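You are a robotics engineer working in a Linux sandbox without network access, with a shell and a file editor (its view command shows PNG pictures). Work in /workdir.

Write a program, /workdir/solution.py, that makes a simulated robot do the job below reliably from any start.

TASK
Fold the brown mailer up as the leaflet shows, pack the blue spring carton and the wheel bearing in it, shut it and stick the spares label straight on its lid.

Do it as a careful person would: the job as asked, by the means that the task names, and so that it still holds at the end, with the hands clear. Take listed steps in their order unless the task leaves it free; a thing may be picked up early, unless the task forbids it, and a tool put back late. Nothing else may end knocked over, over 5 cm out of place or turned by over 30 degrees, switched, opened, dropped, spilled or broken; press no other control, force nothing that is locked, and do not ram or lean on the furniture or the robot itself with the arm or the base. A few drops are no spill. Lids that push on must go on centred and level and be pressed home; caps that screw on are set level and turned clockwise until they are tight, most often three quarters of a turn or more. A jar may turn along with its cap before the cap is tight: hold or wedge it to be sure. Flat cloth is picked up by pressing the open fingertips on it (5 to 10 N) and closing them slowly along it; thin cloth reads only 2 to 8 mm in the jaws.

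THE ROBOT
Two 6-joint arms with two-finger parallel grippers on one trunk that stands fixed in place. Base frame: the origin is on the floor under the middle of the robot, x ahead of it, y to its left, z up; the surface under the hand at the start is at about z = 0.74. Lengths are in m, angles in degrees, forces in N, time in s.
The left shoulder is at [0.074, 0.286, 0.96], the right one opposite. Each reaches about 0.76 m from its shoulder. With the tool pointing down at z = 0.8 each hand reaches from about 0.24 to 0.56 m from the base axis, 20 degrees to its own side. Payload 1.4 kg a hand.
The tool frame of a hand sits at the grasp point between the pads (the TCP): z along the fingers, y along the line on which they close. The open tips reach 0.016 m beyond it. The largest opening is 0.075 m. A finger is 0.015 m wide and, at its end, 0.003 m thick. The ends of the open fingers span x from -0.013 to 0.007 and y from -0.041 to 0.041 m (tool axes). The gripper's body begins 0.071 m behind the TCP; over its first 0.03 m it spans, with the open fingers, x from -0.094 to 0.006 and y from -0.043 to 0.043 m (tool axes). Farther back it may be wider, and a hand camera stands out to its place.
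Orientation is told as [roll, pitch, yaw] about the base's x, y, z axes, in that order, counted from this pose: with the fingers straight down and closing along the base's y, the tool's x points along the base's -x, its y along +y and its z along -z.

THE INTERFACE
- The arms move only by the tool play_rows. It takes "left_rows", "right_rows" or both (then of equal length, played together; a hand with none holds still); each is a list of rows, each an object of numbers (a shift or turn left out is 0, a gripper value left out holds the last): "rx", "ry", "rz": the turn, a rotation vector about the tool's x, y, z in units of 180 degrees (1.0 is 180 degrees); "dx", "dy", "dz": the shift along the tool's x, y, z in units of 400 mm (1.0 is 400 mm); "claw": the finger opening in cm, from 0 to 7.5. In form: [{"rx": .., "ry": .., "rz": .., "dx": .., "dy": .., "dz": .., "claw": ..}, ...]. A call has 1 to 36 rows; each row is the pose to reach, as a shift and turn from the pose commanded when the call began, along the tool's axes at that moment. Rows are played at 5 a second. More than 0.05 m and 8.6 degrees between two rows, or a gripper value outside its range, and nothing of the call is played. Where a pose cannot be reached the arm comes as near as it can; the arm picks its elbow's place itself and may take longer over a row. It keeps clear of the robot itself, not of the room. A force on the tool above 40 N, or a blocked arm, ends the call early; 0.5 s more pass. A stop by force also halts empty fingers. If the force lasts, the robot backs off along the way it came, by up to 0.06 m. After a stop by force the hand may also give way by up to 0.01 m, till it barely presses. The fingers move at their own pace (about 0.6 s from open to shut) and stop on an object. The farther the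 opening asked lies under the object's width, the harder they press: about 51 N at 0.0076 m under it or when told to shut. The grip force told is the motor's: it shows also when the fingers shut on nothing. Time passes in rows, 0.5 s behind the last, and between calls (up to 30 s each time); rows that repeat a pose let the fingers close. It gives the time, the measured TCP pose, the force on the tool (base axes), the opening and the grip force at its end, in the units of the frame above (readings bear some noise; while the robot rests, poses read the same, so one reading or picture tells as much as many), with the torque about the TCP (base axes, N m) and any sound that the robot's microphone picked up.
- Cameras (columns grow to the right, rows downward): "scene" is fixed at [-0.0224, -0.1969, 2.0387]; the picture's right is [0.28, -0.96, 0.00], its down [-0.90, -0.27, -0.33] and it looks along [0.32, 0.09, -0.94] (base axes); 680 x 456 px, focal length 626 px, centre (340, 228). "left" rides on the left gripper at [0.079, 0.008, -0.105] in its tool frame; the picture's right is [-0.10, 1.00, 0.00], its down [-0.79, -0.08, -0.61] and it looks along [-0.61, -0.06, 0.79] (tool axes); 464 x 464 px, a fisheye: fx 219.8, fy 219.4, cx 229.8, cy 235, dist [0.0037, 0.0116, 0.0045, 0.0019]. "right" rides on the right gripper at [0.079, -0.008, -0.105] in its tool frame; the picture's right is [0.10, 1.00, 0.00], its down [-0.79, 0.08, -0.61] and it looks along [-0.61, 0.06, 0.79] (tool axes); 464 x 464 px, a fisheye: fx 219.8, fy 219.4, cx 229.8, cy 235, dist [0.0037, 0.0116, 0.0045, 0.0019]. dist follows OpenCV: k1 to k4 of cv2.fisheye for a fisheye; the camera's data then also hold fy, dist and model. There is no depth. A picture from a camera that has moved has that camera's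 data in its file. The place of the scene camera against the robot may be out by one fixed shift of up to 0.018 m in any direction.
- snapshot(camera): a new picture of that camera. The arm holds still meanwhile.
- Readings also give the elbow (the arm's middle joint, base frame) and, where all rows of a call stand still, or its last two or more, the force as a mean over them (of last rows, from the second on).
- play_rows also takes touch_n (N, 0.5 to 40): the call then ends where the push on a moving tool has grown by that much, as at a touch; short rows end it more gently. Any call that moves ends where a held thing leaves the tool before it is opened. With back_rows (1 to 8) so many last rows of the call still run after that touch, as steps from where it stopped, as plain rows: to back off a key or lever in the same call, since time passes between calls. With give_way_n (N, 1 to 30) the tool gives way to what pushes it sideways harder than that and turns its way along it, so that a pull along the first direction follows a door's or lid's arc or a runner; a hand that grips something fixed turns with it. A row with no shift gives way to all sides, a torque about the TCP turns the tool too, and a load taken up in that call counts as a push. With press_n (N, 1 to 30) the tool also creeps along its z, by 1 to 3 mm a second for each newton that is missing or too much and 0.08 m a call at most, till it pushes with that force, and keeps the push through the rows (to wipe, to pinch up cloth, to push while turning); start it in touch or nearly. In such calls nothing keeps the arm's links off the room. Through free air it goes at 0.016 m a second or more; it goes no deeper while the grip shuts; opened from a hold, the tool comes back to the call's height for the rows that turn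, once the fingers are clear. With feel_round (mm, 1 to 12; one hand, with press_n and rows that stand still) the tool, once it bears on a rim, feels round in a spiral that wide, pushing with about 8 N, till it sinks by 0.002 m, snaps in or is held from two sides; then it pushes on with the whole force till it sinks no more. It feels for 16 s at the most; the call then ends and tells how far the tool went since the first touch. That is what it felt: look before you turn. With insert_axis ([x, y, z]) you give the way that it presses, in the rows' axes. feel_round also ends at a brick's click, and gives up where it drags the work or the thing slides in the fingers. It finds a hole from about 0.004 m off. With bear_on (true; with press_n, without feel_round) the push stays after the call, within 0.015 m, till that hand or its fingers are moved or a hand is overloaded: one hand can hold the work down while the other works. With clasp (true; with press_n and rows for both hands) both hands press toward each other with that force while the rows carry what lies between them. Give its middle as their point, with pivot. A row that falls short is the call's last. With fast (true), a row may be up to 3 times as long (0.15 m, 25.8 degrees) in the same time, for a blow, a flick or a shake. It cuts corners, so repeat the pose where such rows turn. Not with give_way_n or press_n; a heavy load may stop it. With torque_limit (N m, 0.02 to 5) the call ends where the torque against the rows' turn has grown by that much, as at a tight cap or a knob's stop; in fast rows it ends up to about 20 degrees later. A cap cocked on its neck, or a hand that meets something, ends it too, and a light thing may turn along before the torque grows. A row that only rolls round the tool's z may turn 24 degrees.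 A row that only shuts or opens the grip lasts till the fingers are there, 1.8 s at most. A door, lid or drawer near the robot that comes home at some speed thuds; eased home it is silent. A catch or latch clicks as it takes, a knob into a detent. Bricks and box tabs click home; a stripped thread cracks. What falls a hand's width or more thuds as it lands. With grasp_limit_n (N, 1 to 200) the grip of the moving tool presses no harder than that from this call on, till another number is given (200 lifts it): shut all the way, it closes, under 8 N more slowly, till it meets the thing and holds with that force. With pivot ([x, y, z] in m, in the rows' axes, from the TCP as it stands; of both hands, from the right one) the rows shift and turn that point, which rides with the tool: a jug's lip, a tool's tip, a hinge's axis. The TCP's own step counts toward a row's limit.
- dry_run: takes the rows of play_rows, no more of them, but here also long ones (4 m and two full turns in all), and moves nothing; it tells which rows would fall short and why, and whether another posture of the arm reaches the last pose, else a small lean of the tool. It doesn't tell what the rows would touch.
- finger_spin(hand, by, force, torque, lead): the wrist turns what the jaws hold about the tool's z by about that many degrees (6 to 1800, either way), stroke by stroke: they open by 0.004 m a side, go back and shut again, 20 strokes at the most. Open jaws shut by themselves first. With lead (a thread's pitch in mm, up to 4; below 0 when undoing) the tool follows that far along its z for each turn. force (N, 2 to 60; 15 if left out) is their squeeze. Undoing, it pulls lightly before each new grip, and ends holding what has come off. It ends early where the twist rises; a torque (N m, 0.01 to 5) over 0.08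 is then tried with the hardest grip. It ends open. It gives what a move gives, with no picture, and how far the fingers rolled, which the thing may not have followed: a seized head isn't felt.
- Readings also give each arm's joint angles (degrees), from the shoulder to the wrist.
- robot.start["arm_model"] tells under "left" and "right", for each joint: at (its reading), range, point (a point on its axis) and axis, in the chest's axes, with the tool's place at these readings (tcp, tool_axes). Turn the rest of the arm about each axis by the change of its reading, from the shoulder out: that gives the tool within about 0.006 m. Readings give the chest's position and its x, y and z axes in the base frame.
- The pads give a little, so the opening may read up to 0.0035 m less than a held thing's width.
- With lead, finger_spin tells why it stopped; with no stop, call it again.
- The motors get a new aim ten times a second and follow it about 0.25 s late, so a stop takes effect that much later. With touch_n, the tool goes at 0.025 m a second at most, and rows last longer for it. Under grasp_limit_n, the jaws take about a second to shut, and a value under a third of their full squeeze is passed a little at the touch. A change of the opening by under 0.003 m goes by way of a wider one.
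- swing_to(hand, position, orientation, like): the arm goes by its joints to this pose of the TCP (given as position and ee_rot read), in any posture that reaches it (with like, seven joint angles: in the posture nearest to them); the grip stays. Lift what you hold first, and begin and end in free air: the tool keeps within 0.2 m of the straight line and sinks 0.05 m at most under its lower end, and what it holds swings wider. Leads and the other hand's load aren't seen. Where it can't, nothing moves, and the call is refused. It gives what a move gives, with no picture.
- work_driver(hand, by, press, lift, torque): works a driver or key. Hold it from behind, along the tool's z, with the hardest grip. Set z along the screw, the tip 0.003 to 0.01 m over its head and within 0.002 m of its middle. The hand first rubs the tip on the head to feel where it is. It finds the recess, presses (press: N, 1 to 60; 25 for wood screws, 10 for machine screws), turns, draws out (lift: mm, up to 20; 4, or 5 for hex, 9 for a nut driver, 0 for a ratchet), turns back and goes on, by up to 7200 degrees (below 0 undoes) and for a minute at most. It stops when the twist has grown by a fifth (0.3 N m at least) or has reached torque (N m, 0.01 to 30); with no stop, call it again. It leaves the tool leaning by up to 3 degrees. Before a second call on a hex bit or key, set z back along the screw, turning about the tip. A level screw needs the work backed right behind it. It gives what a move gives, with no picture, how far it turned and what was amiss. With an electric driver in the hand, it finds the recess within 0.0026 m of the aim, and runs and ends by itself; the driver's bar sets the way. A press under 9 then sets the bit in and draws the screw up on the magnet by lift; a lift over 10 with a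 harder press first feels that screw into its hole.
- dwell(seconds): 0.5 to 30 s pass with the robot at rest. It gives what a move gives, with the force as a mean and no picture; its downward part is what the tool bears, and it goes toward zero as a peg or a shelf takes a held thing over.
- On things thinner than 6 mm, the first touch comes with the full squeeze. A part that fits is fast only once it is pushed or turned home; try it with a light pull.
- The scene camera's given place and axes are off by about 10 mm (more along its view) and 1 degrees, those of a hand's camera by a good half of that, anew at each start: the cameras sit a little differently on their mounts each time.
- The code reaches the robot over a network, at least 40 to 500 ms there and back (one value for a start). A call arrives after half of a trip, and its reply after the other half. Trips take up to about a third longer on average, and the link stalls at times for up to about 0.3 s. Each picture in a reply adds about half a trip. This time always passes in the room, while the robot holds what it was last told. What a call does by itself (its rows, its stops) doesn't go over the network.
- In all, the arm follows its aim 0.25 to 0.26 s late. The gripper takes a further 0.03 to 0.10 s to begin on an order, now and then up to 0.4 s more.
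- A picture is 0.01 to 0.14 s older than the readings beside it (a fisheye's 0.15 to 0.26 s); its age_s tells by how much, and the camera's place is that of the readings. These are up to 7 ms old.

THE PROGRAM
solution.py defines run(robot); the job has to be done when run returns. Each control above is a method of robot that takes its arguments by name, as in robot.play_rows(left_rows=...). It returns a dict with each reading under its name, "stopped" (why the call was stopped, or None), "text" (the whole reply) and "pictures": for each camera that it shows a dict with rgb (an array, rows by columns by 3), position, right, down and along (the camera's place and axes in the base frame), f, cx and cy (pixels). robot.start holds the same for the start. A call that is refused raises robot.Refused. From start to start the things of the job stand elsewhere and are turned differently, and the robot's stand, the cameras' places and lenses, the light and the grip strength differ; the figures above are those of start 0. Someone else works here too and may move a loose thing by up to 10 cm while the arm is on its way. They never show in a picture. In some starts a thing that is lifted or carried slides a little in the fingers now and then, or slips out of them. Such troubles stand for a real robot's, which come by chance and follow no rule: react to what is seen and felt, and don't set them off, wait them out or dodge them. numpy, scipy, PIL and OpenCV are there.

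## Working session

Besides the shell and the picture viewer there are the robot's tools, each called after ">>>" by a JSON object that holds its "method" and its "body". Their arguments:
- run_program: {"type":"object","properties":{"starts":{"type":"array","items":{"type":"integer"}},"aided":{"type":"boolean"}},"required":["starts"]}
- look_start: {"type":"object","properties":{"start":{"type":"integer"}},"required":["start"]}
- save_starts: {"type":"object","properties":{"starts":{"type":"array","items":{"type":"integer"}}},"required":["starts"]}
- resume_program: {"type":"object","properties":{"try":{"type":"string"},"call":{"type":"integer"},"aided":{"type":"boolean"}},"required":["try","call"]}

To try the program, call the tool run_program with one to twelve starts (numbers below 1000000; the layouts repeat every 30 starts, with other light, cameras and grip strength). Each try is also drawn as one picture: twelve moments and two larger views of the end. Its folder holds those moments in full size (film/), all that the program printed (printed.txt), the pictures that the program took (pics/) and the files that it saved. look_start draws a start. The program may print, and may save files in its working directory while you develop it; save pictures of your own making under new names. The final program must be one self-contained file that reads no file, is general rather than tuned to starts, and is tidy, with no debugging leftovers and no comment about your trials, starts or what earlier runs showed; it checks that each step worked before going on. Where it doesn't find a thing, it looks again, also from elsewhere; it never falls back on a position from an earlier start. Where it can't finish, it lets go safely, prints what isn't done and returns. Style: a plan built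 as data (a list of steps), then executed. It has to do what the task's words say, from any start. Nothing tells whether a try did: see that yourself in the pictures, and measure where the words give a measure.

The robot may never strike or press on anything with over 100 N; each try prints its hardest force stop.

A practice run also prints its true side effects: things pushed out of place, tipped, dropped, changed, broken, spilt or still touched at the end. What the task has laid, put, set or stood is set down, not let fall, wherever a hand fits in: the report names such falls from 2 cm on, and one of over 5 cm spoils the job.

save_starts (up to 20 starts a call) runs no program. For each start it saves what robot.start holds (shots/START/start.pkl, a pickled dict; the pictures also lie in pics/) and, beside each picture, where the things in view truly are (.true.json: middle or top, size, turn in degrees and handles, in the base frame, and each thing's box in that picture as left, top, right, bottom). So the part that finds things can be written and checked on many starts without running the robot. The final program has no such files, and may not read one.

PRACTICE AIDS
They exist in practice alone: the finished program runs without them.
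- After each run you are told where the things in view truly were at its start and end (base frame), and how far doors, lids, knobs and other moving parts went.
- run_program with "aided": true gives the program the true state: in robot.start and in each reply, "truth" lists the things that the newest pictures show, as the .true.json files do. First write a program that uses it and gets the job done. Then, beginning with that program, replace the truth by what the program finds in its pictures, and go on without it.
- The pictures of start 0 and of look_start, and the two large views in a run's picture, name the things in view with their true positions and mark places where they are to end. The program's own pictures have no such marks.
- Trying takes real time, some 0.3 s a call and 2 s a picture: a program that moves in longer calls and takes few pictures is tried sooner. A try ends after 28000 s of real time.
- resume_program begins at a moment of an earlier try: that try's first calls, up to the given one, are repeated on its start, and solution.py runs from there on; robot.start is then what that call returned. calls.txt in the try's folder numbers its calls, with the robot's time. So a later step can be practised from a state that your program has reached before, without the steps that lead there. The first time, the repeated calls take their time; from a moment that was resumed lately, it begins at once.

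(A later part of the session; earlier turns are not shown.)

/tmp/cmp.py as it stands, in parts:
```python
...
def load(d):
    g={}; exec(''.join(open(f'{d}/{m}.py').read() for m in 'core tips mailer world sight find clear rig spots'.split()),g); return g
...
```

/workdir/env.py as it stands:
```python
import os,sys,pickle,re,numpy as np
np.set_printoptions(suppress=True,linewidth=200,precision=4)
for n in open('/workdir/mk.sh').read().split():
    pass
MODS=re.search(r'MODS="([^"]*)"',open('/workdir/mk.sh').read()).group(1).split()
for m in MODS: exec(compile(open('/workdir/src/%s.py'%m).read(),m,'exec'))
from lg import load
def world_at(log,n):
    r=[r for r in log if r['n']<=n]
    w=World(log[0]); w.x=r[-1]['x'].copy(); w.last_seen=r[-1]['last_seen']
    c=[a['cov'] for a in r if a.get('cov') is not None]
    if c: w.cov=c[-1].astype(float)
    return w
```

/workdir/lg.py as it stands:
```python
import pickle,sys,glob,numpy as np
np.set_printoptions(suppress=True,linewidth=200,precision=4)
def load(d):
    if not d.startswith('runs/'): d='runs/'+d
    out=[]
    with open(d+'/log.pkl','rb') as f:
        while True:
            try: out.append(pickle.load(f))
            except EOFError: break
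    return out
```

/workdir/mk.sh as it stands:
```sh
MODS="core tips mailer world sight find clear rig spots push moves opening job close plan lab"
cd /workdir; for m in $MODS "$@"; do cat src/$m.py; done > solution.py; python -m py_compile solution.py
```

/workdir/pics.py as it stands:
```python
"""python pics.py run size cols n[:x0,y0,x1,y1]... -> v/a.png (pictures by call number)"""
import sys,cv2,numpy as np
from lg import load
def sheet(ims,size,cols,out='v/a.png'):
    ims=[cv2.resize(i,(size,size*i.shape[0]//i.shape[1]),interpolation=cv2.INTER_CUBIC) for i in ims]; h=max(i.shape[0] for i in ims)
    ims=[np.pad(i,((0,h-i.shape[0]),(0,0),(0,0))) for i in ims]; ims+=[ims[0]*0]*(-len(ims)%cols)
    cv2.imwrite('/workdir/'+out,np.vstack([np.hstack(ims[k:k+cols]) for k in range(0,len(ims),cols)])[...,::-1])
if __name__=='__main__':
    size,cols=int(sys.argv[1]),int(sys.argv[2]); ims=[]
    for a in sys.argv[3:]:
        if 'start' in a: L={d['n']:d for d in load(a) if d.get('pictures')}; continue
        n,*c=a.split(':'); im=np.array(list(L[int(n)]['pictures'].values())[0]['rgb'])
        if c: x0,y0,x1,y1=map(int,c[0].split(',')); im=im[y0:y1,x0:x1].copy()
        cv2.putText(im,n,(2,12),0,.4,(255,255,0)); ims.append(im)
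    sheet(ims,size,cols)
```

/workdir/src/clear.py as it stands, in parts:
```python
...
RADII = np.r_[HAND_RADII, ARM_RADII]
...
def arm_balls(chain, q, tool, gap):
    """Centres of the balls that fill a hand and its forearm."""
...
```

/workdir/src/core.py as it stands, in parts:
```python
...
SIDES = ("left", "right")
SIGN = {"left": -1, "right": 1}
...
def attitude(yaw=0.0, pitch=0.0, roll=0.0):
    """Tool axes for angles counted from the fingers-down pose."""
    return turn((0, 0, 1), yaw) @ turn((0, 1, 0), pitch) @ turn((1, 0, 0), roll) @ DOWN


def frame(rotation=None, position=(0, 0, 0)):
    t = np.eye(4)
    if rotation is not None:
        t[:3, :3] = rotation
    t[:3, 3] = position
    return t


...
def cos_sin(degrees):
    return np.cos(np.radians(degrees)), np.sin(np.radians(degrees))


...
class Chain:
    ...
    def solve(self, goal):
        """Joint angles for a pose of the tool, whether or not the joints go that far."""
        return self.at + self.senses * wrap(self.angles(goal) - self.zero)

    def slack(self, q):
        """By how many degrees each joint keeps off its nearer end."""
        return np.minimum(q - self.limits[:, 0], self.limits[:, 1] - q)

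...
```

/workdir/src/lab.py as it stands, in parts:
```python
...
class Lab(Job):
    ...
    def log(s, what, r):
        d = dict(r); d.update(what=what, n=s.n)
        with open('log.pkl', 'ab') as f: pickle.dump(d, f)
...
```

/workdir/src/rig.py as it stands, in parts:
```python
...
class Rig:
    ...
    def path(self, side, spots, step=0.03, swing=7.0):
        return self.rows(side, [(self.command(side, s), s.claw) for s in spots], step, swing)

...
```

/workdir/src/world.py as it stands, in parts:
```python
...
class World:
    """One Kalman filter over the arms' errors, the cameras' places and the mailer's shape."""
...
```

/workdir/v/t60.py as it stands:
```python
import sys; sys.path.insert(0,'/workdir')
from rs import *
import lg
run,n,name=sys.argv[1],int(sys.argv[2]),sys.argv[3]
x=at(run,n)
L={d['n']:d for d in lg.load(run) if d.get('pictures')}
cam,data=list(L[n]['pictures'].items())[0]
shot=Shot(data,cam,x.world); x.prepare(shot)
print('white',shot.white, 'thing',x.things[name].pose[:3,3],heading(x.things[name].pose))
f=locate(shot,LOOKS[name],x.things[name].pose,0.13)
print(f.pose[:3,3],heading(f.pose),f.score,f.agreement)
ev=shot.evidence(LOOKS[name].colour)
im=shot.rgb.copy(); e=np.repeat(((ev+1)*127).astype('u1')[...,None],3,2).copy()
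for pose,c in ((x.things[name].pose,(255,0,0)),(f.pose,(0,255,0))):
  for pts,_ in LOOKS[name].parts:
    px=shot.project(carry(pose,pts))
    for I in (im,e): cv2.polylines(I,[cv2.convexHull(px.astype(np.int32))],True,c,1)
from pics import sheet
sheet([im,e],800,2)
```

```bash
cd /workdir && cat > v/t61.py <<'E'
import sys,glob; sys.path.insert(0,'/workdir')
from env import *
S={}
for d in glob.glob('shots/*'): S[int(os.path.basename(d))]=pickle.load(open(d+'/start.pkl','rb'))
for r,k in (('006_start47',47),('024_start125',125),('064_start32',32),('006_start77',77)): S[k]=pickle.load(open('runs/%s/log.pkl'%r,'rb'))
w=World(S[0])
print(w.chains['right'].limits.T)
P=np.array(list(product(np.linspace(.28,.58,7),np.linspace(-.2,.3,11),(0.74,0.8))))
def hidden(side,pose,eye):
    ch=w.chains[side]; q=ch.solve(pose); c=arm_balls(ch,q,pose,0.075)
    c=np.vstack([c,np.linspace(c[-1],ch.points[1],7)]); r=np.r_[RADII+0.01,[.055]*7]
    rays=P-eye; rays/=np.linalg.norm(rays,axis=1)[:,None]
    d=np.linalg.norm(np.cross(rays[:,None],(c-eye)[None]),axis=-1)
    return (d<r).any(1).mean()
def park(side,ang,reach,z,pitch=-15):
    s=-SIGN[side]; c,si=cos_sin(s*ang)
    return frame(attitude(s*ang,pitch,0),(0.074+reach*c,s*0.286+reach*si,z))
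C=[(40,.333,.96),(60,.333,.96),(75,.333,.96),(90,.333,.96),(110,.333,.96),(130,.33,.96),(20,.333,.96),(0,.28,.96),(0,.28,1.05),(0,.33,1.15),(20,.33,1.15),(40,.25,.96),(90,.25,.96),(90,.45,.93)]
for side in SIDES:
    print(side,C); print([round(w.chains[side].slack(w.chains[side].solve(park(side,*c))).min()) for c in C])
    for k in sorted(S):
        eye=np.array(S[k]['pictures']['scene']['position'])
        h=[hidden(side,park(side,*c),eye) for c in C]
        if h[0]>0.06: print(k,eye.round(2),' '.join('%3d'%(100*v) for v in h))
E
python v/t61.py
```

```text
[[-148.  -88.    2.  -88.    2. -118.]
 [ 173.  118.  175.   88.  178.  118.]]
left [(40, 0.333, 0.96), (60, 0.333, 0.96), (75, 0.333, 0.96), (90, 0.333, 0.96), (110, 0.333, 0.96), (130, 0.33, 0.96), (20, 0.333, 0.96), (0, 0.28, 0.96), (0, 0.28, 1.05), (0, 0.33, 1.15), (20, 0.33, 1.15), (40, 0.25, 0.96), (90, 0.25, 0.96), (90, 0.45, 0.93)]
[31, 31, 31, 31, 31, 18, 30, 31, 11, -28, -29, 31, 30, 28]
77 [0.17 0.52 1.65]   6   0   0   0   0   0  38  51  66  55  48   7   0   0
right [(40, 0.333, 0.96), (60, 0.333, 0.96), (75, 0.333, 0.96), (90, 0.333, 0.96), (110, 0.333, 0.96), (130, 0.33, 0.96), (20, 0.333, 0.96), (0, 0.28, 0.96), (0, 0.28, 1.05), (0, 0.33, 1.15), (20, 0.33, 1.15), (40, 0.25, 0.96), (90, 0.25, 0.96), (90, 0.45, 0.93)]
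[31, 31, 31, 31, 31, 18, 30, 31, 11, -28, -29, 31, 30, 29]
32 [ 0.29 -0.79  1.43]  80   0   0   0   0   0  77  56  34   5  29  39   0   0
47 [ 0.06 -0.92  1.68]  66  33   4   0   0   0  72  63  43  38  56  65   0   0
125 [ 0.13 -0.57  1.35]  89  77   3   0   0   0  60  44  32  51  74  92   0   0
214 [ 0.11 -0.64  1.44]  83  37   1   0   0   0  74  66  42  54  70  81   0   0
219 [-0.04 -1.08  1.53]  37  74  77  21   0   0  24  33  10  19  30  64  16  18
224 [-0.19 -1.09  2.02]  50  36  22  10   2   1  59  64  57  42  39  50  10   3
229 [-0.17 -1.11  2.03]  49  33  18   5   0   0  58  63  59  42  42  48   4   1
244 [ 0.18 -0.72  1.39]  87  58   0   0   0   0  50  54  31  12  24  96   0   0
262 [ 0.12 -0.62  1.16]  29  44 100 100   0   0  11  14   0   3   7  66   0 100
```

```bash
cd /workdir && python v/t60.py 064_start44 435 feeder; sed -n '/^class Tab/,/^def dabbing/p' src/spots.py; grep -E "^(42[5-9]|43[0-9]|44[0-9])" runs/064_start9/notes.txt | cut -c1-170 | head -30; tail -30 runs/064_start9/notes.txt | cut -c1-170
```

```text
white [214.7218 206.4367 184.172 ] thing [ 0.3554 -0.3432  0.815 ] -114.81478001912565
[ 0.3716 -0.3749  0.815 ] -7.885513433633158 0.43858472 0.6557873
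class Tab(Site):
    """Spots at the free end of the label: u outward from that end and z over the label, in mm."""

    def __init__(self, label, stance):
        self.box, self.stance = None, stance
        across = np.array([0.0, -stance.flip, 0.0])
        self.frame = label @ frame(np.c_[np.cross(across, UP), across, UP], (0, -LABEL[1] / 2, 0))

    def taking(self, lean):
        """From the free air in front of the feeder, round the label's end, and off with it."""
        cos = cos_sin(lean)[0]
        way = ((22, 22 * cos, 30), (2, 2, 30), (-2.5 - 15 * cos, 0, 30), (-8, 7, 0), (0, 14, 0), (15, 34, 0), (25, 90, 0))
        return [self.spot(u, z, lean, claw=claw, touch=("feeder",) if u < 5 else None) for u, z, claw in way]

    def laying(self, lean):
        """Down till the label's far half lies on the lid, and away from its end."""
        way = ((-14, 90, 0), (-14, 68, 0), (-14, 17, 0), (-14, 19, 16), (1, 21, 16), (14, 26, 16), (42, 36, 16))
        return [self.spot(u, z, lean, claw=claw, touch=("lid",)) for u, z, claw in way]
425 go L[-471 9 332]g74/0F[0 -2 -1]
425 ## t1098 Trouble while trying to take the label: the left hand can't get to its place
425 TIGHT l -25 joint 4 insist
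426 back_of L[-466 53 403]g74/0F[-1 0 0]
428 look s 118 0.98 0
428 see feeder s [-15. -7.] -0
428 see leaflet s (0.63 0.02 -3)
428 ## t1112 take the label
428 chose label_way ((left label 1 58 20 0.0) 54 52 195) -4 trunk
429 go L[-481 13 262]g74/0F[0 0 0]
430 go L[-475 10 328]g74/0F[0 -1 -1]
430 ## t1136 Trouble while trying to take the label: the left hand can't get to its place
430 TIGHT l -24 joint 4 insist
431 back_of L[-471 51 399]g74/0F[0 -4 -6]
432 ## t1150 Not done: take the label; lay the label on the lid; press the label down; see that the label sits straight
433 look s 118 0.98 0
433 end liw=97
433 label None
418 chose label_way ((left label 1 58 20 0.0) 54 52 195) -2 joint 6
419 go L[-480 12 265]g74/0F[0 0 -1]
420 go L[-473 9 332]g74/0F[0 -2 -2]
420 ## t1060 Trouble while trying to take the label: the left hand can't get to its place
420 TIGHT l -25 joint 4 insist
421 back_of L[-468 50 404]g74/0F[0 0 1]
423 look s 118 0.98 0
423 see feeder s [-15. -7.] -0
423 see leaflet s (0.63 0.02 -3)
423 ## t1074 take the label
423 chose label_way ((left label 1 58 20 0.0) 54 52 195) -3 trunk
424 go L[-478 11 264]g74/0F[-1 0 -1] l=90
425 go L[-471 9 332]g74/0F[0 -2 -1]
425 ## t1098 Trouble while trying to take the label: the left hand can't get to its place
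425 TIGHT l -25 joint 4 insist
426 back_of L[-466 53 403]g74/0F[-1 0 0]
428 look s 118 0.98 0
428 see feeder s [-15. -7.] -0
428 see leaflet s (0.63 0.02 -3)
428 ## t1112 take the label
428 chose label_way ((left label 1 58 20 0.0) 54 52 195) -4 trunk
429 go L[-481 13 262]g74/0F[0 0 0]
430 go L[-475 10 328]g74/0F[0 -1 -1]
430 ## t1136 Trouble while trying to take the label: the left hand can't get to its place
430 TIGHT l -24 joint 4 insist
431 back_of L[-471 51 399]g74/0F[0 -4 -6]
432 ## t1150 Not done: take the label; lay the label on the lid; press the label down; see that the label sits straight
433 look s 118 0.98 0
433 end liw=97
433 label None
```

View /workdir/v/a.png

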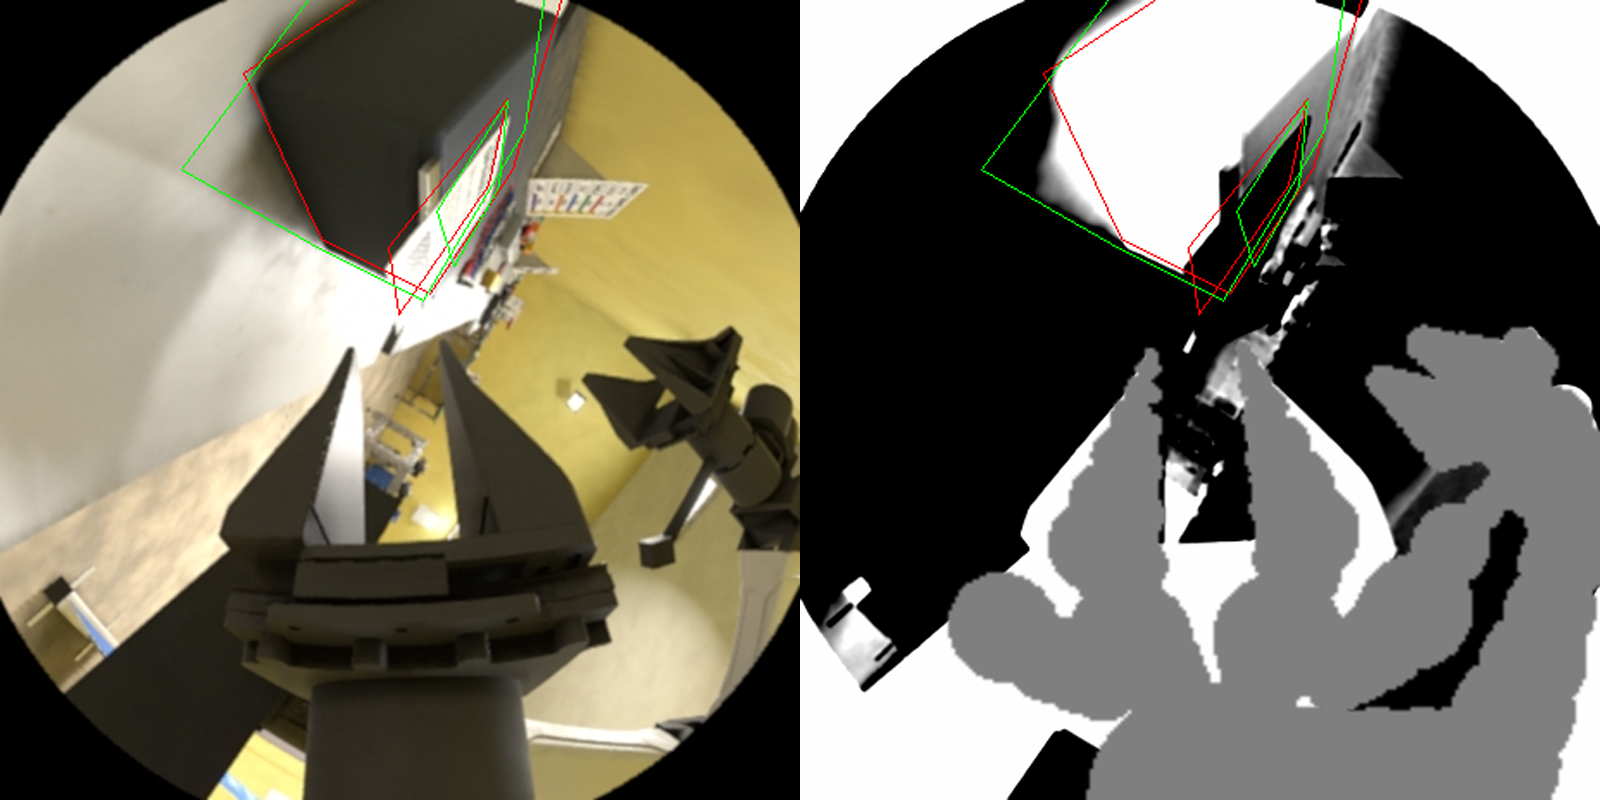

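```bash
cd /workdir && grep -E "^(3[5-9]|4[0-9]) " runs/064_start27/notes.txt | cut -c1-170; echo; grep -E "^(2[6-9][0-9]|30[0-9]|31[0-9]) " runs/064_start48/notes.txt | cut -c1-150 | tail -62; sed -n 80,165p src/lab.py
```

```text
35 look l 123 0.96 2 [1 0 -1] dbox 1 1 0.4
36 push_bl L[-172 70 1]g0/40F[2 -6 2]
37 push_bl L[-112 -97 1]g0/40F[-2 3 2] box 369 71 -73
38 push_bl L[-112 -106 38]g0/41F[1 1 -1] box 367 70 -71
39 push_bl L[-112 -108 104]g0/41F[0 0 -1]
40 look l 163 0.98 0 [4 -9 0] dbox 0 -0 -0.2
40 chose pick_up_way None 10 none
40 chose next_push 20 full stretch
42 look l 95 0.90 3 [-5 -1 -3] dbox -1 -4 0.7
43 push_bl L[172 -75 3]g0/41F[-1 -2 4]
44 !! stopped in the force on the tool passed its limit at 40 N (the readings
44 push_bl L[170 -63 5]g0/0F[2 1 0]
45 push_bl L[169 -65 68]g0/0F[0 0 -2]
46 look l 116 0.94 6 [142 137 0] dbox -1 -5 0.6
46 chose pick_up_way None 10 none
46 chose next_push 31 full stretch
48 look l 94 0.92 0 [0 -2 0] dbox -1 -4 0.9
49 push_bl L[177 -76 2]g0/0F[-2 -1 7]

267 hold_do R[88 -23 33]g9/24F[0 1 6] box 437 35 -89
268 lift_si L[-106 -9 66]g60/0F[-3 -1 1] low=90 lwt=13 liw=10
269 lift_si L[-93 -8 58]g60/0F[-4 -1 2] lwt=38 liw=12
270 lift_si L[-77 -10 48]g60/0F[-2 0 2] lwt=68 liw=9 box 437 33 -89
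271 roll_si L[-72 -13 35]g52/0F[-1 0 2] lwt=95 liw=14
272 roll_si L[-70 -11 29]g46/1F[0 -1 3] lwt=98 liw=28
273 roll_si L[-75 -10 14]g40/0F[-1 0 2] liw=51
274 pinch_s L[-77 -8 15]g34/1F[3 2 -1] liw=54
275 pinch_s L[-80 -9 15]g27/0F[1 1 -1] liw=61
276 pinch_s L[-82 -9 16]g22/13F[1 1 1] lwt=87 liw=77
277 pinch_s L[-89 -9 17]g9/44F[2 1 -1] lbe=90 lwt=72 liw=109
278 pinch_s L[-91 -12 15]g9/44F[3 -1 6]
279 pinch_s L[-95 -16 10]g14/2F[3 1 2] lwt=80 liw=100 click, click
280 pinch_s L[-95 -17 11]g17/0F[-1 -1 0] box 435 35 -89
281 roll_si L[-93 -8 13]g34/0F[0 -1 0] liw=98
282 roll_si L[-93 -17 42]g34/0F[1 1 -1]
283 roll_si L[-90 -19 73]g34/0F[1 2 0]
284 look l 126 0.99 2 [-1 -2 0] dbox -4 3 0.5
284 ## t739 click the left wall's tabs home
284 ## t739 bring the mailer to where it can be shut
284 chose present_for_packing (0.41 0.03 -87) 10 joint 6
285 shift_b R[94 -44 34]g9/24F[1 0 1] box 414 29 -87
286 hold_do R[86 -26 33]g9/25F[0 0 5]
287 look s 68 0.92 0 dbox -6 2 0.2
288 hold_do R[88 -23 34]g9/24F[0 1 1]
289 let_go R[87 -61 74]g36/0F[0 1 1]
290 ## t761 pack the carton
290 chose grip_for (0 -35.0) 18 left wall top
292 look l 0 0.00 0 LOST [0 0 0] dbox -5 3 -0.0
292 see carton l [-10. 4.] 0
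293 take L[-549 -28 6]g74/0F[0 1 1] fw=87 rwt=80 riw=99
294 take L[-548 -28 5]g45/29F[1 0 0]
295 take L[-544 -42 33]g45/28F[0 0 -1]
297 look l 112 0.98 1 [0 0 1] dbox -5 2 0.1
297 regrip [0. 0. 0.]
298 pack L[-34 -47 71]g45/28F[-3 -2 0] l=1 rwt=83 box 421 -49 -84
299 look l 9 0.08 1 LOST [0 0 0] dbox -13 80 -2.8
300 pack L[-32 -6 70]g45/28F[-2 -3 1] riw=96
301 set_dow L[-16 20 63]g45/28F[-4 -9 22] lbe=91 liw=93 box 438 -58 -86
302 set_dow L[-17 21 58]g45/29F[-7 -11 27]
303 set_dow L[-29 1 10]g54/0F[0 0 2] lbe=90 box 435 -54 -87
304 pack L[-30 -42 83]g54/0F[1 1 -1] riw=99 box 428 -46 -86
305 look l 27 0.22 5 LOST [0 0 0] dbox -20 78 -0.7 lwt-6 liw+6
305 see carton l [-8. 2.] 0
305 ## t792 pack the carton
305 chose grip_for None 2 none
305 chose grip_for (-20 -45 0.022 -11) 11 left inner wall
305 chose free_place (0.38 0.58 50) 32 table
307 look l 134 0.89 4 [-76 -10 1] dbox -4 3 0.2 lwt-6 liw+6
307 see carton l [-11. 5.] -4
308 take L[-144 -12 9]g74/0F[0 -1 2] lwt=86 rwt=80 riw=96
309 take L[-143 -12 8]g47/26F[0 -1 1]
310 take L[-150 -24 30]g47/26F[0 0 -2]
312 look l 0 0.00 0 LOST [0 0 0] dbox -4 3 0.1
312 regrip [0. 0. 0.]
313 set_dow L[-615 -31 21]g47/26F[-1 0 1] l=-1 lwt=80 liw=99 rwt=83
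314 set_dow L[-613 -33 9]g47/30F[2 -2 4]
315 set_dow L[-615 -29 12]g54/0F[0 -1 1]
316 put L[-616 -40 63]g54/0F[0 1 -1]
317 see carton l [-10. 3.] -1
317 ## t819 Trouble while trying to pack the carton: it didn't take
318 back_of L[-607 -76 105]g54/0F[-1 1 0]
        if m[0] < 0.001: s.note('TIGHT', side[0], '%.0f' % (m[0] * 1000), m[1], sys._getframe(1).f_code.co_name)
        if m[0] < -0.004 and ('joint' in m[1] or 'stretch' in m[1]) and s.strict: raise Fail('reach')
        return super().move(side, spots, *a, **kw)
    def choose(s, options, *a, **kw):
        o = super().choose(options, *a, **kw); f = sys._getframe(1); names = []
        while f: names.append(f.f_code.co_name); f = f.f_back
        if 'choose' not in names and 'goals' not in names and (o is not None or names[0] != 'next_push'): s.note('chose', names[0], '' if names[0] in ('next_push', 'drag_way') else brief(o), '%.0f %s' % (s.chosen[0] * 1000, s.chosen[1]))
        return o
    def see(s, name, shot, *a):
        ok = super().see(name, shot, *a); t = s.truth.get({'carton': 'blue spring carton', 'bearing': 'wheel bearing', 'feeder': 'spares label'}.get(name))
        if ok and t: P = s.things[name].pose; s.note('see', name, shot.camera[0], ((P[:2, 3] - t['centre'][:2]) * 1000).round(), '' if name == 'bearing' else '%.0f' % ((heading(P) - t['yaw'] + 90) % 180 - 90))
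        else: s.note('see', name, shot.camera[0], brief(s.things[name].pose) if ok else 'NO')
        return ok
    def bring(s, pose):
        g = s.load.grip; super().bring(pose); s.note('regrip', (1000 * (inverse(g) @ s.load.grip)[:3, 3]).round())
    def dwell(s, t): super().dwell(t); s.state('dwell')
    def state(s, tag, sides=()):
        r, o, b = s.reply, [], inverse(s.world.box())
        for side in sides:
            o.append(side[0].upper() + str((carry(b @ s.tool(side), TOE) * 1000).round(0).astype(int)) + 'g%.0f/%.0f' % (r[side + '_finger_gap'] * 1000, r[side + '_gripper_force'])
                     + 'F' + str((b[:3, :3] @ r.get(side + '_mean force', r[side + '_contact_force'])).round(0).astype(int)))
        seen = s.__dict__.setdefault('told', {})
        for n in BLANK.names[1:]:
            a = s.ang(n)
            if abs(a - seen.get(n, 0)) > 1.4: o.append('%s=%.0f' % (''.join(w[0] for w in n.split()), a)); seen[n] = a
        t = s.true_box()
        if t and (np.abs(np.subtract(t, seen.get('box', (0, 0, 0))) * (1000, 1000, 1.5)) > 2).any(): o.append('box %.0f %.0f %.0f' % (t[0] * 1000, t[1] * 1000, t[2])); seen['box'] = t
        if s.truth.get('brown mailer', {}).get('tilt', 0) > 1: o.append('tilt%d' % s.truth['brown mailer']['tilt'])
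        for k in r:
            if 'sound' in k or 'heard' in k: o.append(str(r[k])[:60])
        s.note(tag, *o)
    def shoot(s, side):
        sh = super().shoot(side)
        if s.feed: s.take_truth()
        s.before = s.world.x.copy(); return sh
    def look(s, side, *a, **k):
        sh = super().look(side, *a, **k); w = s.world; o = []
        if side in SIDES:
            d = [(inverse(w.box(v)) @ w.true_tool(side, sh.joints, v, True))[:3, 3] for v in (s.before, w.x)]; o.append(((d[1] - d[0]) * 1000).round(0).astype(int))
        if not s.feed and s.truth:
            t = s.true_box(); v = w.x[PART['box']]
            if t: o.append('dbox %.0f %.0f %.1f' % ((v[0] - t[0]) * 1000, (v[1] - t[1]) * 1000, wrap(v[5] - t[2])))
            o += ['%s%+.0f' % (''.join(k[0] for k in n.split()), w.fold(n) - s.ang(n)) for n in BLANK.names[1:] if abs(w.fold(n) - s.ang(n)) > 3.5]
        s.note('look', side[0], sh.fit.count, '%.2f %.0f' % (sh.fit.share, sh.fit.surprise), '' if sh.found else 'LOST', *o)
        return sh
    def slow(s, side, spots, step=0.005, swing=2.5, **kw): return s.move(side, spots, step, swing, **kw)
    def both(s, a, b, step=0.03, swing=7, **kw): return s.play({L: s.path(L, a, step, swing), R: s.path(R, b, step, swing)}, **kw)
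    def up(s, side, dz, claw=None, back=0):
        T = s.tool(side); return Spot(frame(None, (dz * UP - back * T[:3, 2]) / 1000) @ T, claw=None if claw is None else claw / 1000)
def force_of(x, side, point=TOE):
    ch = x.world.chains[side]; q = x.joints(side); T, J = ch.jacobian(q); tau = np.radians(x.aim[side] - q) * STIFFNESS
    A = J[:3].T + np.cross(J[3:].T, T[:3, :3] @ point); W = 1 / np.array([.4, .6, .5, .08, .06, .06])
    return (x.world.box()[:3, :3].T @ np.linalg.lstsq(A * W[:, None], tau * W, rcond=None)[0]).round(1)
_complete = complete
def complete(x, stage):
    x.stage = PLAN.index(stage) if stage in PLAN else -1
    if x.stage >= globals().get('STOP', 99): raise SystemExit
    return _complete(x, stage)
def job(x): execute(x, PLAN[x.__dict__.get('stage', 0):])
def run(robot):
    global print
    import traceback, builtins
    x = Lab(robot, RESUME(START) if 'RESUME' in globals() else None)
    print = lambda *a, **k: builtins.print(*a, **k) if k else x.note('##', 't%.0f' % x.reply['t'], *a)
    try: job(x)
    except SystemExit: pass
    except Fail as e: x.note('FAIL', e)
    except Exception: x.note('CRASH', traceback.format_exc()[-900:])
    x.look('scene'); x.state('end'); x.note('label', x.label_truth()); x.save()
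_locate = locate
def locate(shot, looks, pose, *a, **k):
    f = _locate(shot, looks, pose, *a, **k); x = sys._getframe(1).f_locals.get('self')
    if x and looks.colour == 'pale':
        o = inverse(x.label_goal()) @ f.pose; x.note('label seen', (o[:2, 3] * 1000).round(), '%.1f agree %.2f score %.2f' % (heading(o), f.agreement, f.score), x.label_truth())
    return f
def label_truth(x):
    t, b = x.truth.get('spares label'), x.true_box()
    return t and b and 'true %s %.1f' % (((carry(inverse(placed(*b)), t['centre']) - LABEL_PLACE) * 1000).round(), wrap(t['yaw'] - b[2]))
Lab.label_truth = label_truth
def lt(x,tag):
    x.shoot(R if tag in('in','shut','pull','laid') else 'scene' if tag=='end' else L); t=x.truth.get('spares label')
    if t: x.note('  L',tag,(carry(inverse(x.world.box()),t['centre'])*1000).round(),'yaw',round(wrap(t['yaw']-heading(x.world.box())),1),{k:v for k,v in t.items() if k not in('name','box','size','centre','yaw')})
Lab.lt=lt
```

```bash
cd /workdir && for d in runs/06[34]_* runs/056_*; do grep -A2 -E " regrip" $d/notes.txt | grep -A1 -E "^[0-9]+ pack L" | grep -v '^--' | cut -c1-75 | tr '\n' '|' | cut -c1-260; echo; done 2>/dev/null | grep -v '^$' | head -36; sed -n '/^def grip_on/,/^$/p' src/spots.py; grep -n "PACK_PITCH\b.*=\|PACKED *=\|PACKED,\|ITEM_SQUEEZE" src/*.py | head -4; python pics.py 500 3 064_start48 297 299 305
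```

```text
278 pack L[-31 -41 81]g44/27F[-2 -2 -1]|279 look l 119 0.95 2 [-1 1 0] dbox -7 7 0.5|296 pack L[29 -43 80]g45/28F[-1 -1 -1] box 434 31 -89|297 look l 127 0.93 0 [1 0 -1] dbox -8 6 0.2|
291 pack L[-31 -43 77]g45/27F[-2 -2 -1] rwt=81|292 look l 130 0.97 1 [0 1 0] dbox -12 -0 0.4|309 pack L[27 -44 77]g45/29F[-1 -1 -1] rwt=81|310 look l 126 0.95 0 [0 0 0] dbox -12 -0 -0.0|
294 pack L[-32 -42 70]g45/26F[-2 -2 -1] rwt=82 box 430 32 -86|295 look l 105 0.99 3 [-2 0 0] dbox -9 0 -0.3|312 pack L[27 -41 67]g46/26F[-2 -1 -1] liw=98 rwt=82 box 468 -40 -65|313 look l 96 0.99 5 [-97 -8 0] dbox -9 -2 -0.3|
320 pack L[-32 -44 79]g45/32F[-2 -1 -1]|321 look l 130 0.97 1 [0 0 -1] dbox -17 10 1.8|338 pack L[27 -46 78]g46/27F[-2 -1 -1] l=1|339 look l 127 0.98 1 [0 0 -1] dbox -17 10 1.5|
317 pack L[-29 -40 79]g44/27F[-2 -2 0] bw=86 l=0 rwt=82|318 look l 123 0.92 1 [0 1 0] dbox -11 3 0.1|335 pack L[28 -42 77]g45/28F[-2 -1 -1] bw=86 l=0 rwt=82|336 look l 124 0.98 1 [0 1 0] dbox -11 2 0.2|
314 pack L[-32 -43 77]g44/28F[-2 -1 -1] rwt=82|315 look l 126 0.97 0 [0 0 0] dbox -14 4 1.0|332 pack L[30 -45 75]g46/30F[-3 -2 -1] rwt=82|333 look l 124 0.98 0 [0 0 0] dbox -14 4 0.9|
290 pack L[-33 -44 78]g44/26F[-2 -1 -1] bw=87 lwt=82|291 look l 114 0.93 1 [0 0 -1] dbox -11 0 0.6|308 pack L[27 -46 78]g46/26F[-1 0 -1] bw=87 l=1 tf=32|309 look l 123 0.98 1 [0 0 0] dbox -10 1 0.5|
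311 pack L[-30 -41 80]g45/28F[-1 -1 0] lwt=82 liw=97 rwt=82|312 look l 119 0.90 0 [0 1 -1] dbox -10 7 2.3|329 pack L[29 -35 75]g46/30F[-3 -2 -1] lwt=82 rwt=82|330 look l 124 0.98 1 [-1 0 0] dbox -11 7 2.1|
339 pack L[-30 -42 80]g45/27F[-2 -1 -1] bw=86 rwt=82|340 look l 126 0.92 0 [-1 1 0] dbox -11 -3 -0.1|357 pack L[27 -41 75]g46/28F[-2 -2 -1] bw=86 rwt=82|358 look l 119 0.96 1 [0 1 0] dbox -11 -3 -0.3|
298 pack L[-34 -47 71]g45/28F[-3 -2 0] l=1 rwt=83 box 421 -49 -84|299 look l 9 0.08 1 LOST [0 0 0] dbox -13 80 -2.8|340 pack L[-34 -49 72]g45/29F[-2 -1 -1] lwt=86 liw=93 rwt=84 box 425 -28 -8|341 look l 79 0.76 2 [-54 -2 -1] dbox -4 4 0.6 lwt-6 liw+6 rwt-4|358
292 pack L[-30 -41 77]g45/26F[-2 -1 -1]|293 look l 125 0.94 1 [0 1 0] dbox -9 -9 -1.1|310 pack L[27 -44 74]g45/27F[-3 -1 -1] box 435 32 -83|311 look l 113 0.91 0 [-13 -3 -1] dbox -10 -9 -0.8|
287 pack L[-33 -43 77]g45/27F[-2 -1 -1] rwt=81|288 look l 134 0.99 1 [0 1 0] dbox -8 0 0.3|305 pack L[26 -42 75]g46/28F[-2 -2 -1] rwt=81|306 look l 126 0.99 1 [0 1 0] dbox -8 -0 0.2|
347 pack L[-29 -40 77]g44/28F[-2 -1 -1]|348 look l 112 0.95 0 [0 0 0] dbox -10 -3 -0.4|365 pack L[28 -43 73]g46/27F[-2 -2 -1] liw=99|366 look l 112 0.99 2 [0 -1 0] dbox -10 -3 -0.6|
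310 pack L[-32 -42 76]g45/26F[-2 -2 0] rwt=81|311 look l 125 0.96 2 [0 1 0] dbox -11 -3 -0.4|328 pack L[27 -43 75]g46/28F[-3 -2 -1] rwt=81|329 look l 127 0.93 0 [0 0 -1] dbox -11 -2 -0.4|
314 pack L[-33 -44 77]g44/26F[-1 -1 -1] fw=86 bw=88 rwt=83 riw=97|315 look l 130 0.94 1 [-1 0 0] dbox -0 -10 -1.3|332 pack L[26 -43 75]g45/27F[-2 -1 -1] fw=86 rwt=83 riw=97|333 look l 131 0.94 1 [0 0 0] dbox -1 -10 -1.1|
299 pack L[-31 -41 78]g45/26F[-2 -1 0] tf=26|300 look l 118 0.96 2 [-1 0 0] dbox -5 -6 -2.3|317 pack L[26 -39 78]g45/29F[-2 -2 -1]|318 look l 112 0.99 5 [-1 -1 0] dbox -6 -5 -2.2|
313 pack L[-33 -48 73]g45/26F[-3 -2 -1] rwt=82|314 look l 107 0.96 1 [0 1 -1] dbox -3 4 1.2|331 pack L[28 -49 73]g46/26F[-3 -1 -1] box 442 -44 -70|332 look l 87 0.98 4 [-93 -7 0] dbox -1 5 1.6|
339 pack L[-30 -40 76]g44/28F[-2 -2 -1] tf=28 rwt=82|340 look l 108 0.91 1 [0 0 0] dbox -11 -3 -0.2|357 pack L[28 -44 76]g46/28F[-2 -1 -1] rwt=82 riw=98|358 look l 102 0.91 0 [1 0 0] dbox -11 -3 -0.3|
285 pack L[-29 -43 77]g45/29F[-2 -2 0] rwt=82|286 look l 130 0.96 1 [0 0 0] dbox -1 -8 -0.9|303 pack L[29 -45 74]g46/30F[-3 -2 -1] liw=97 rwt=82|304 look l 124 0.99 2 [-1 -1 0] dbox -3 -7 -0.8|
370 pack L[-34 -43 77]g44/27F[-2 -2 -1]|371 look l 126 0.99 1 [-1 0 -1] dbox -4 -5 -0.5|388 pack L[27 -45 75]g46/29F[-2 -1 -1]|389 look l 123 0.99 3 [-1 -1 -1] dbox -5 -5 -0.6|
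296 pack L[-31 -41 77]g44/28F[-2 -1 -1] bw=86 rwt=82|297 look l 112 0.90 0 [0 0 0] dbox -14 3 0.4|314 pack L[27 -31 74]g46/28F[-2 -1 -1] bw=86 l=1 tf=32 rwt=82|315 look l 114 0.95 0 [0 0 0] dbox -14 3 0.3|
def grip_on(name, yaw, pitch, short=0.0, roll=0.0):
    """The hand's pose in an item's frame, perhaps short of its middle and leaning to one side."""
    axes = turn(UP, yaw) @ turn((1, 0, 0), roll) @ attitude(0, pitch)
    low = 0.0035 + 0.035 * abs(cos_sin(roll)[1]) - ITEMS[name][2] / 2
    return frame(axes, low * UP - axes @ (0.004, 0, TIP) + axes[:, 0] * (1, 1, 0) * (0.004 + short))

src/close.py:41:        packing = [Spot(packed_pose(box, name, 0, PACKED[name]) @ grip_on(name, 0, PACK_PITCH), claw=0.047, box=box) for name in ITEMS]
src/opening.py:208:        self.move("left", [Spot(pose @ grip, claw=0)], rest=5, grasp_limit_n=ITEM_SQUEEZE)
src/opening.py:256:        grip = need(self.grip_for(name, (-22, PACK_PITCH, -10, -45, 5), awkward=True), f"the left hand can't get at the {name}")
src/spots.py:15:PACK_PITCH, ITEM_SQUEEZE, RAISED = -35.0, 30, 20.0
```

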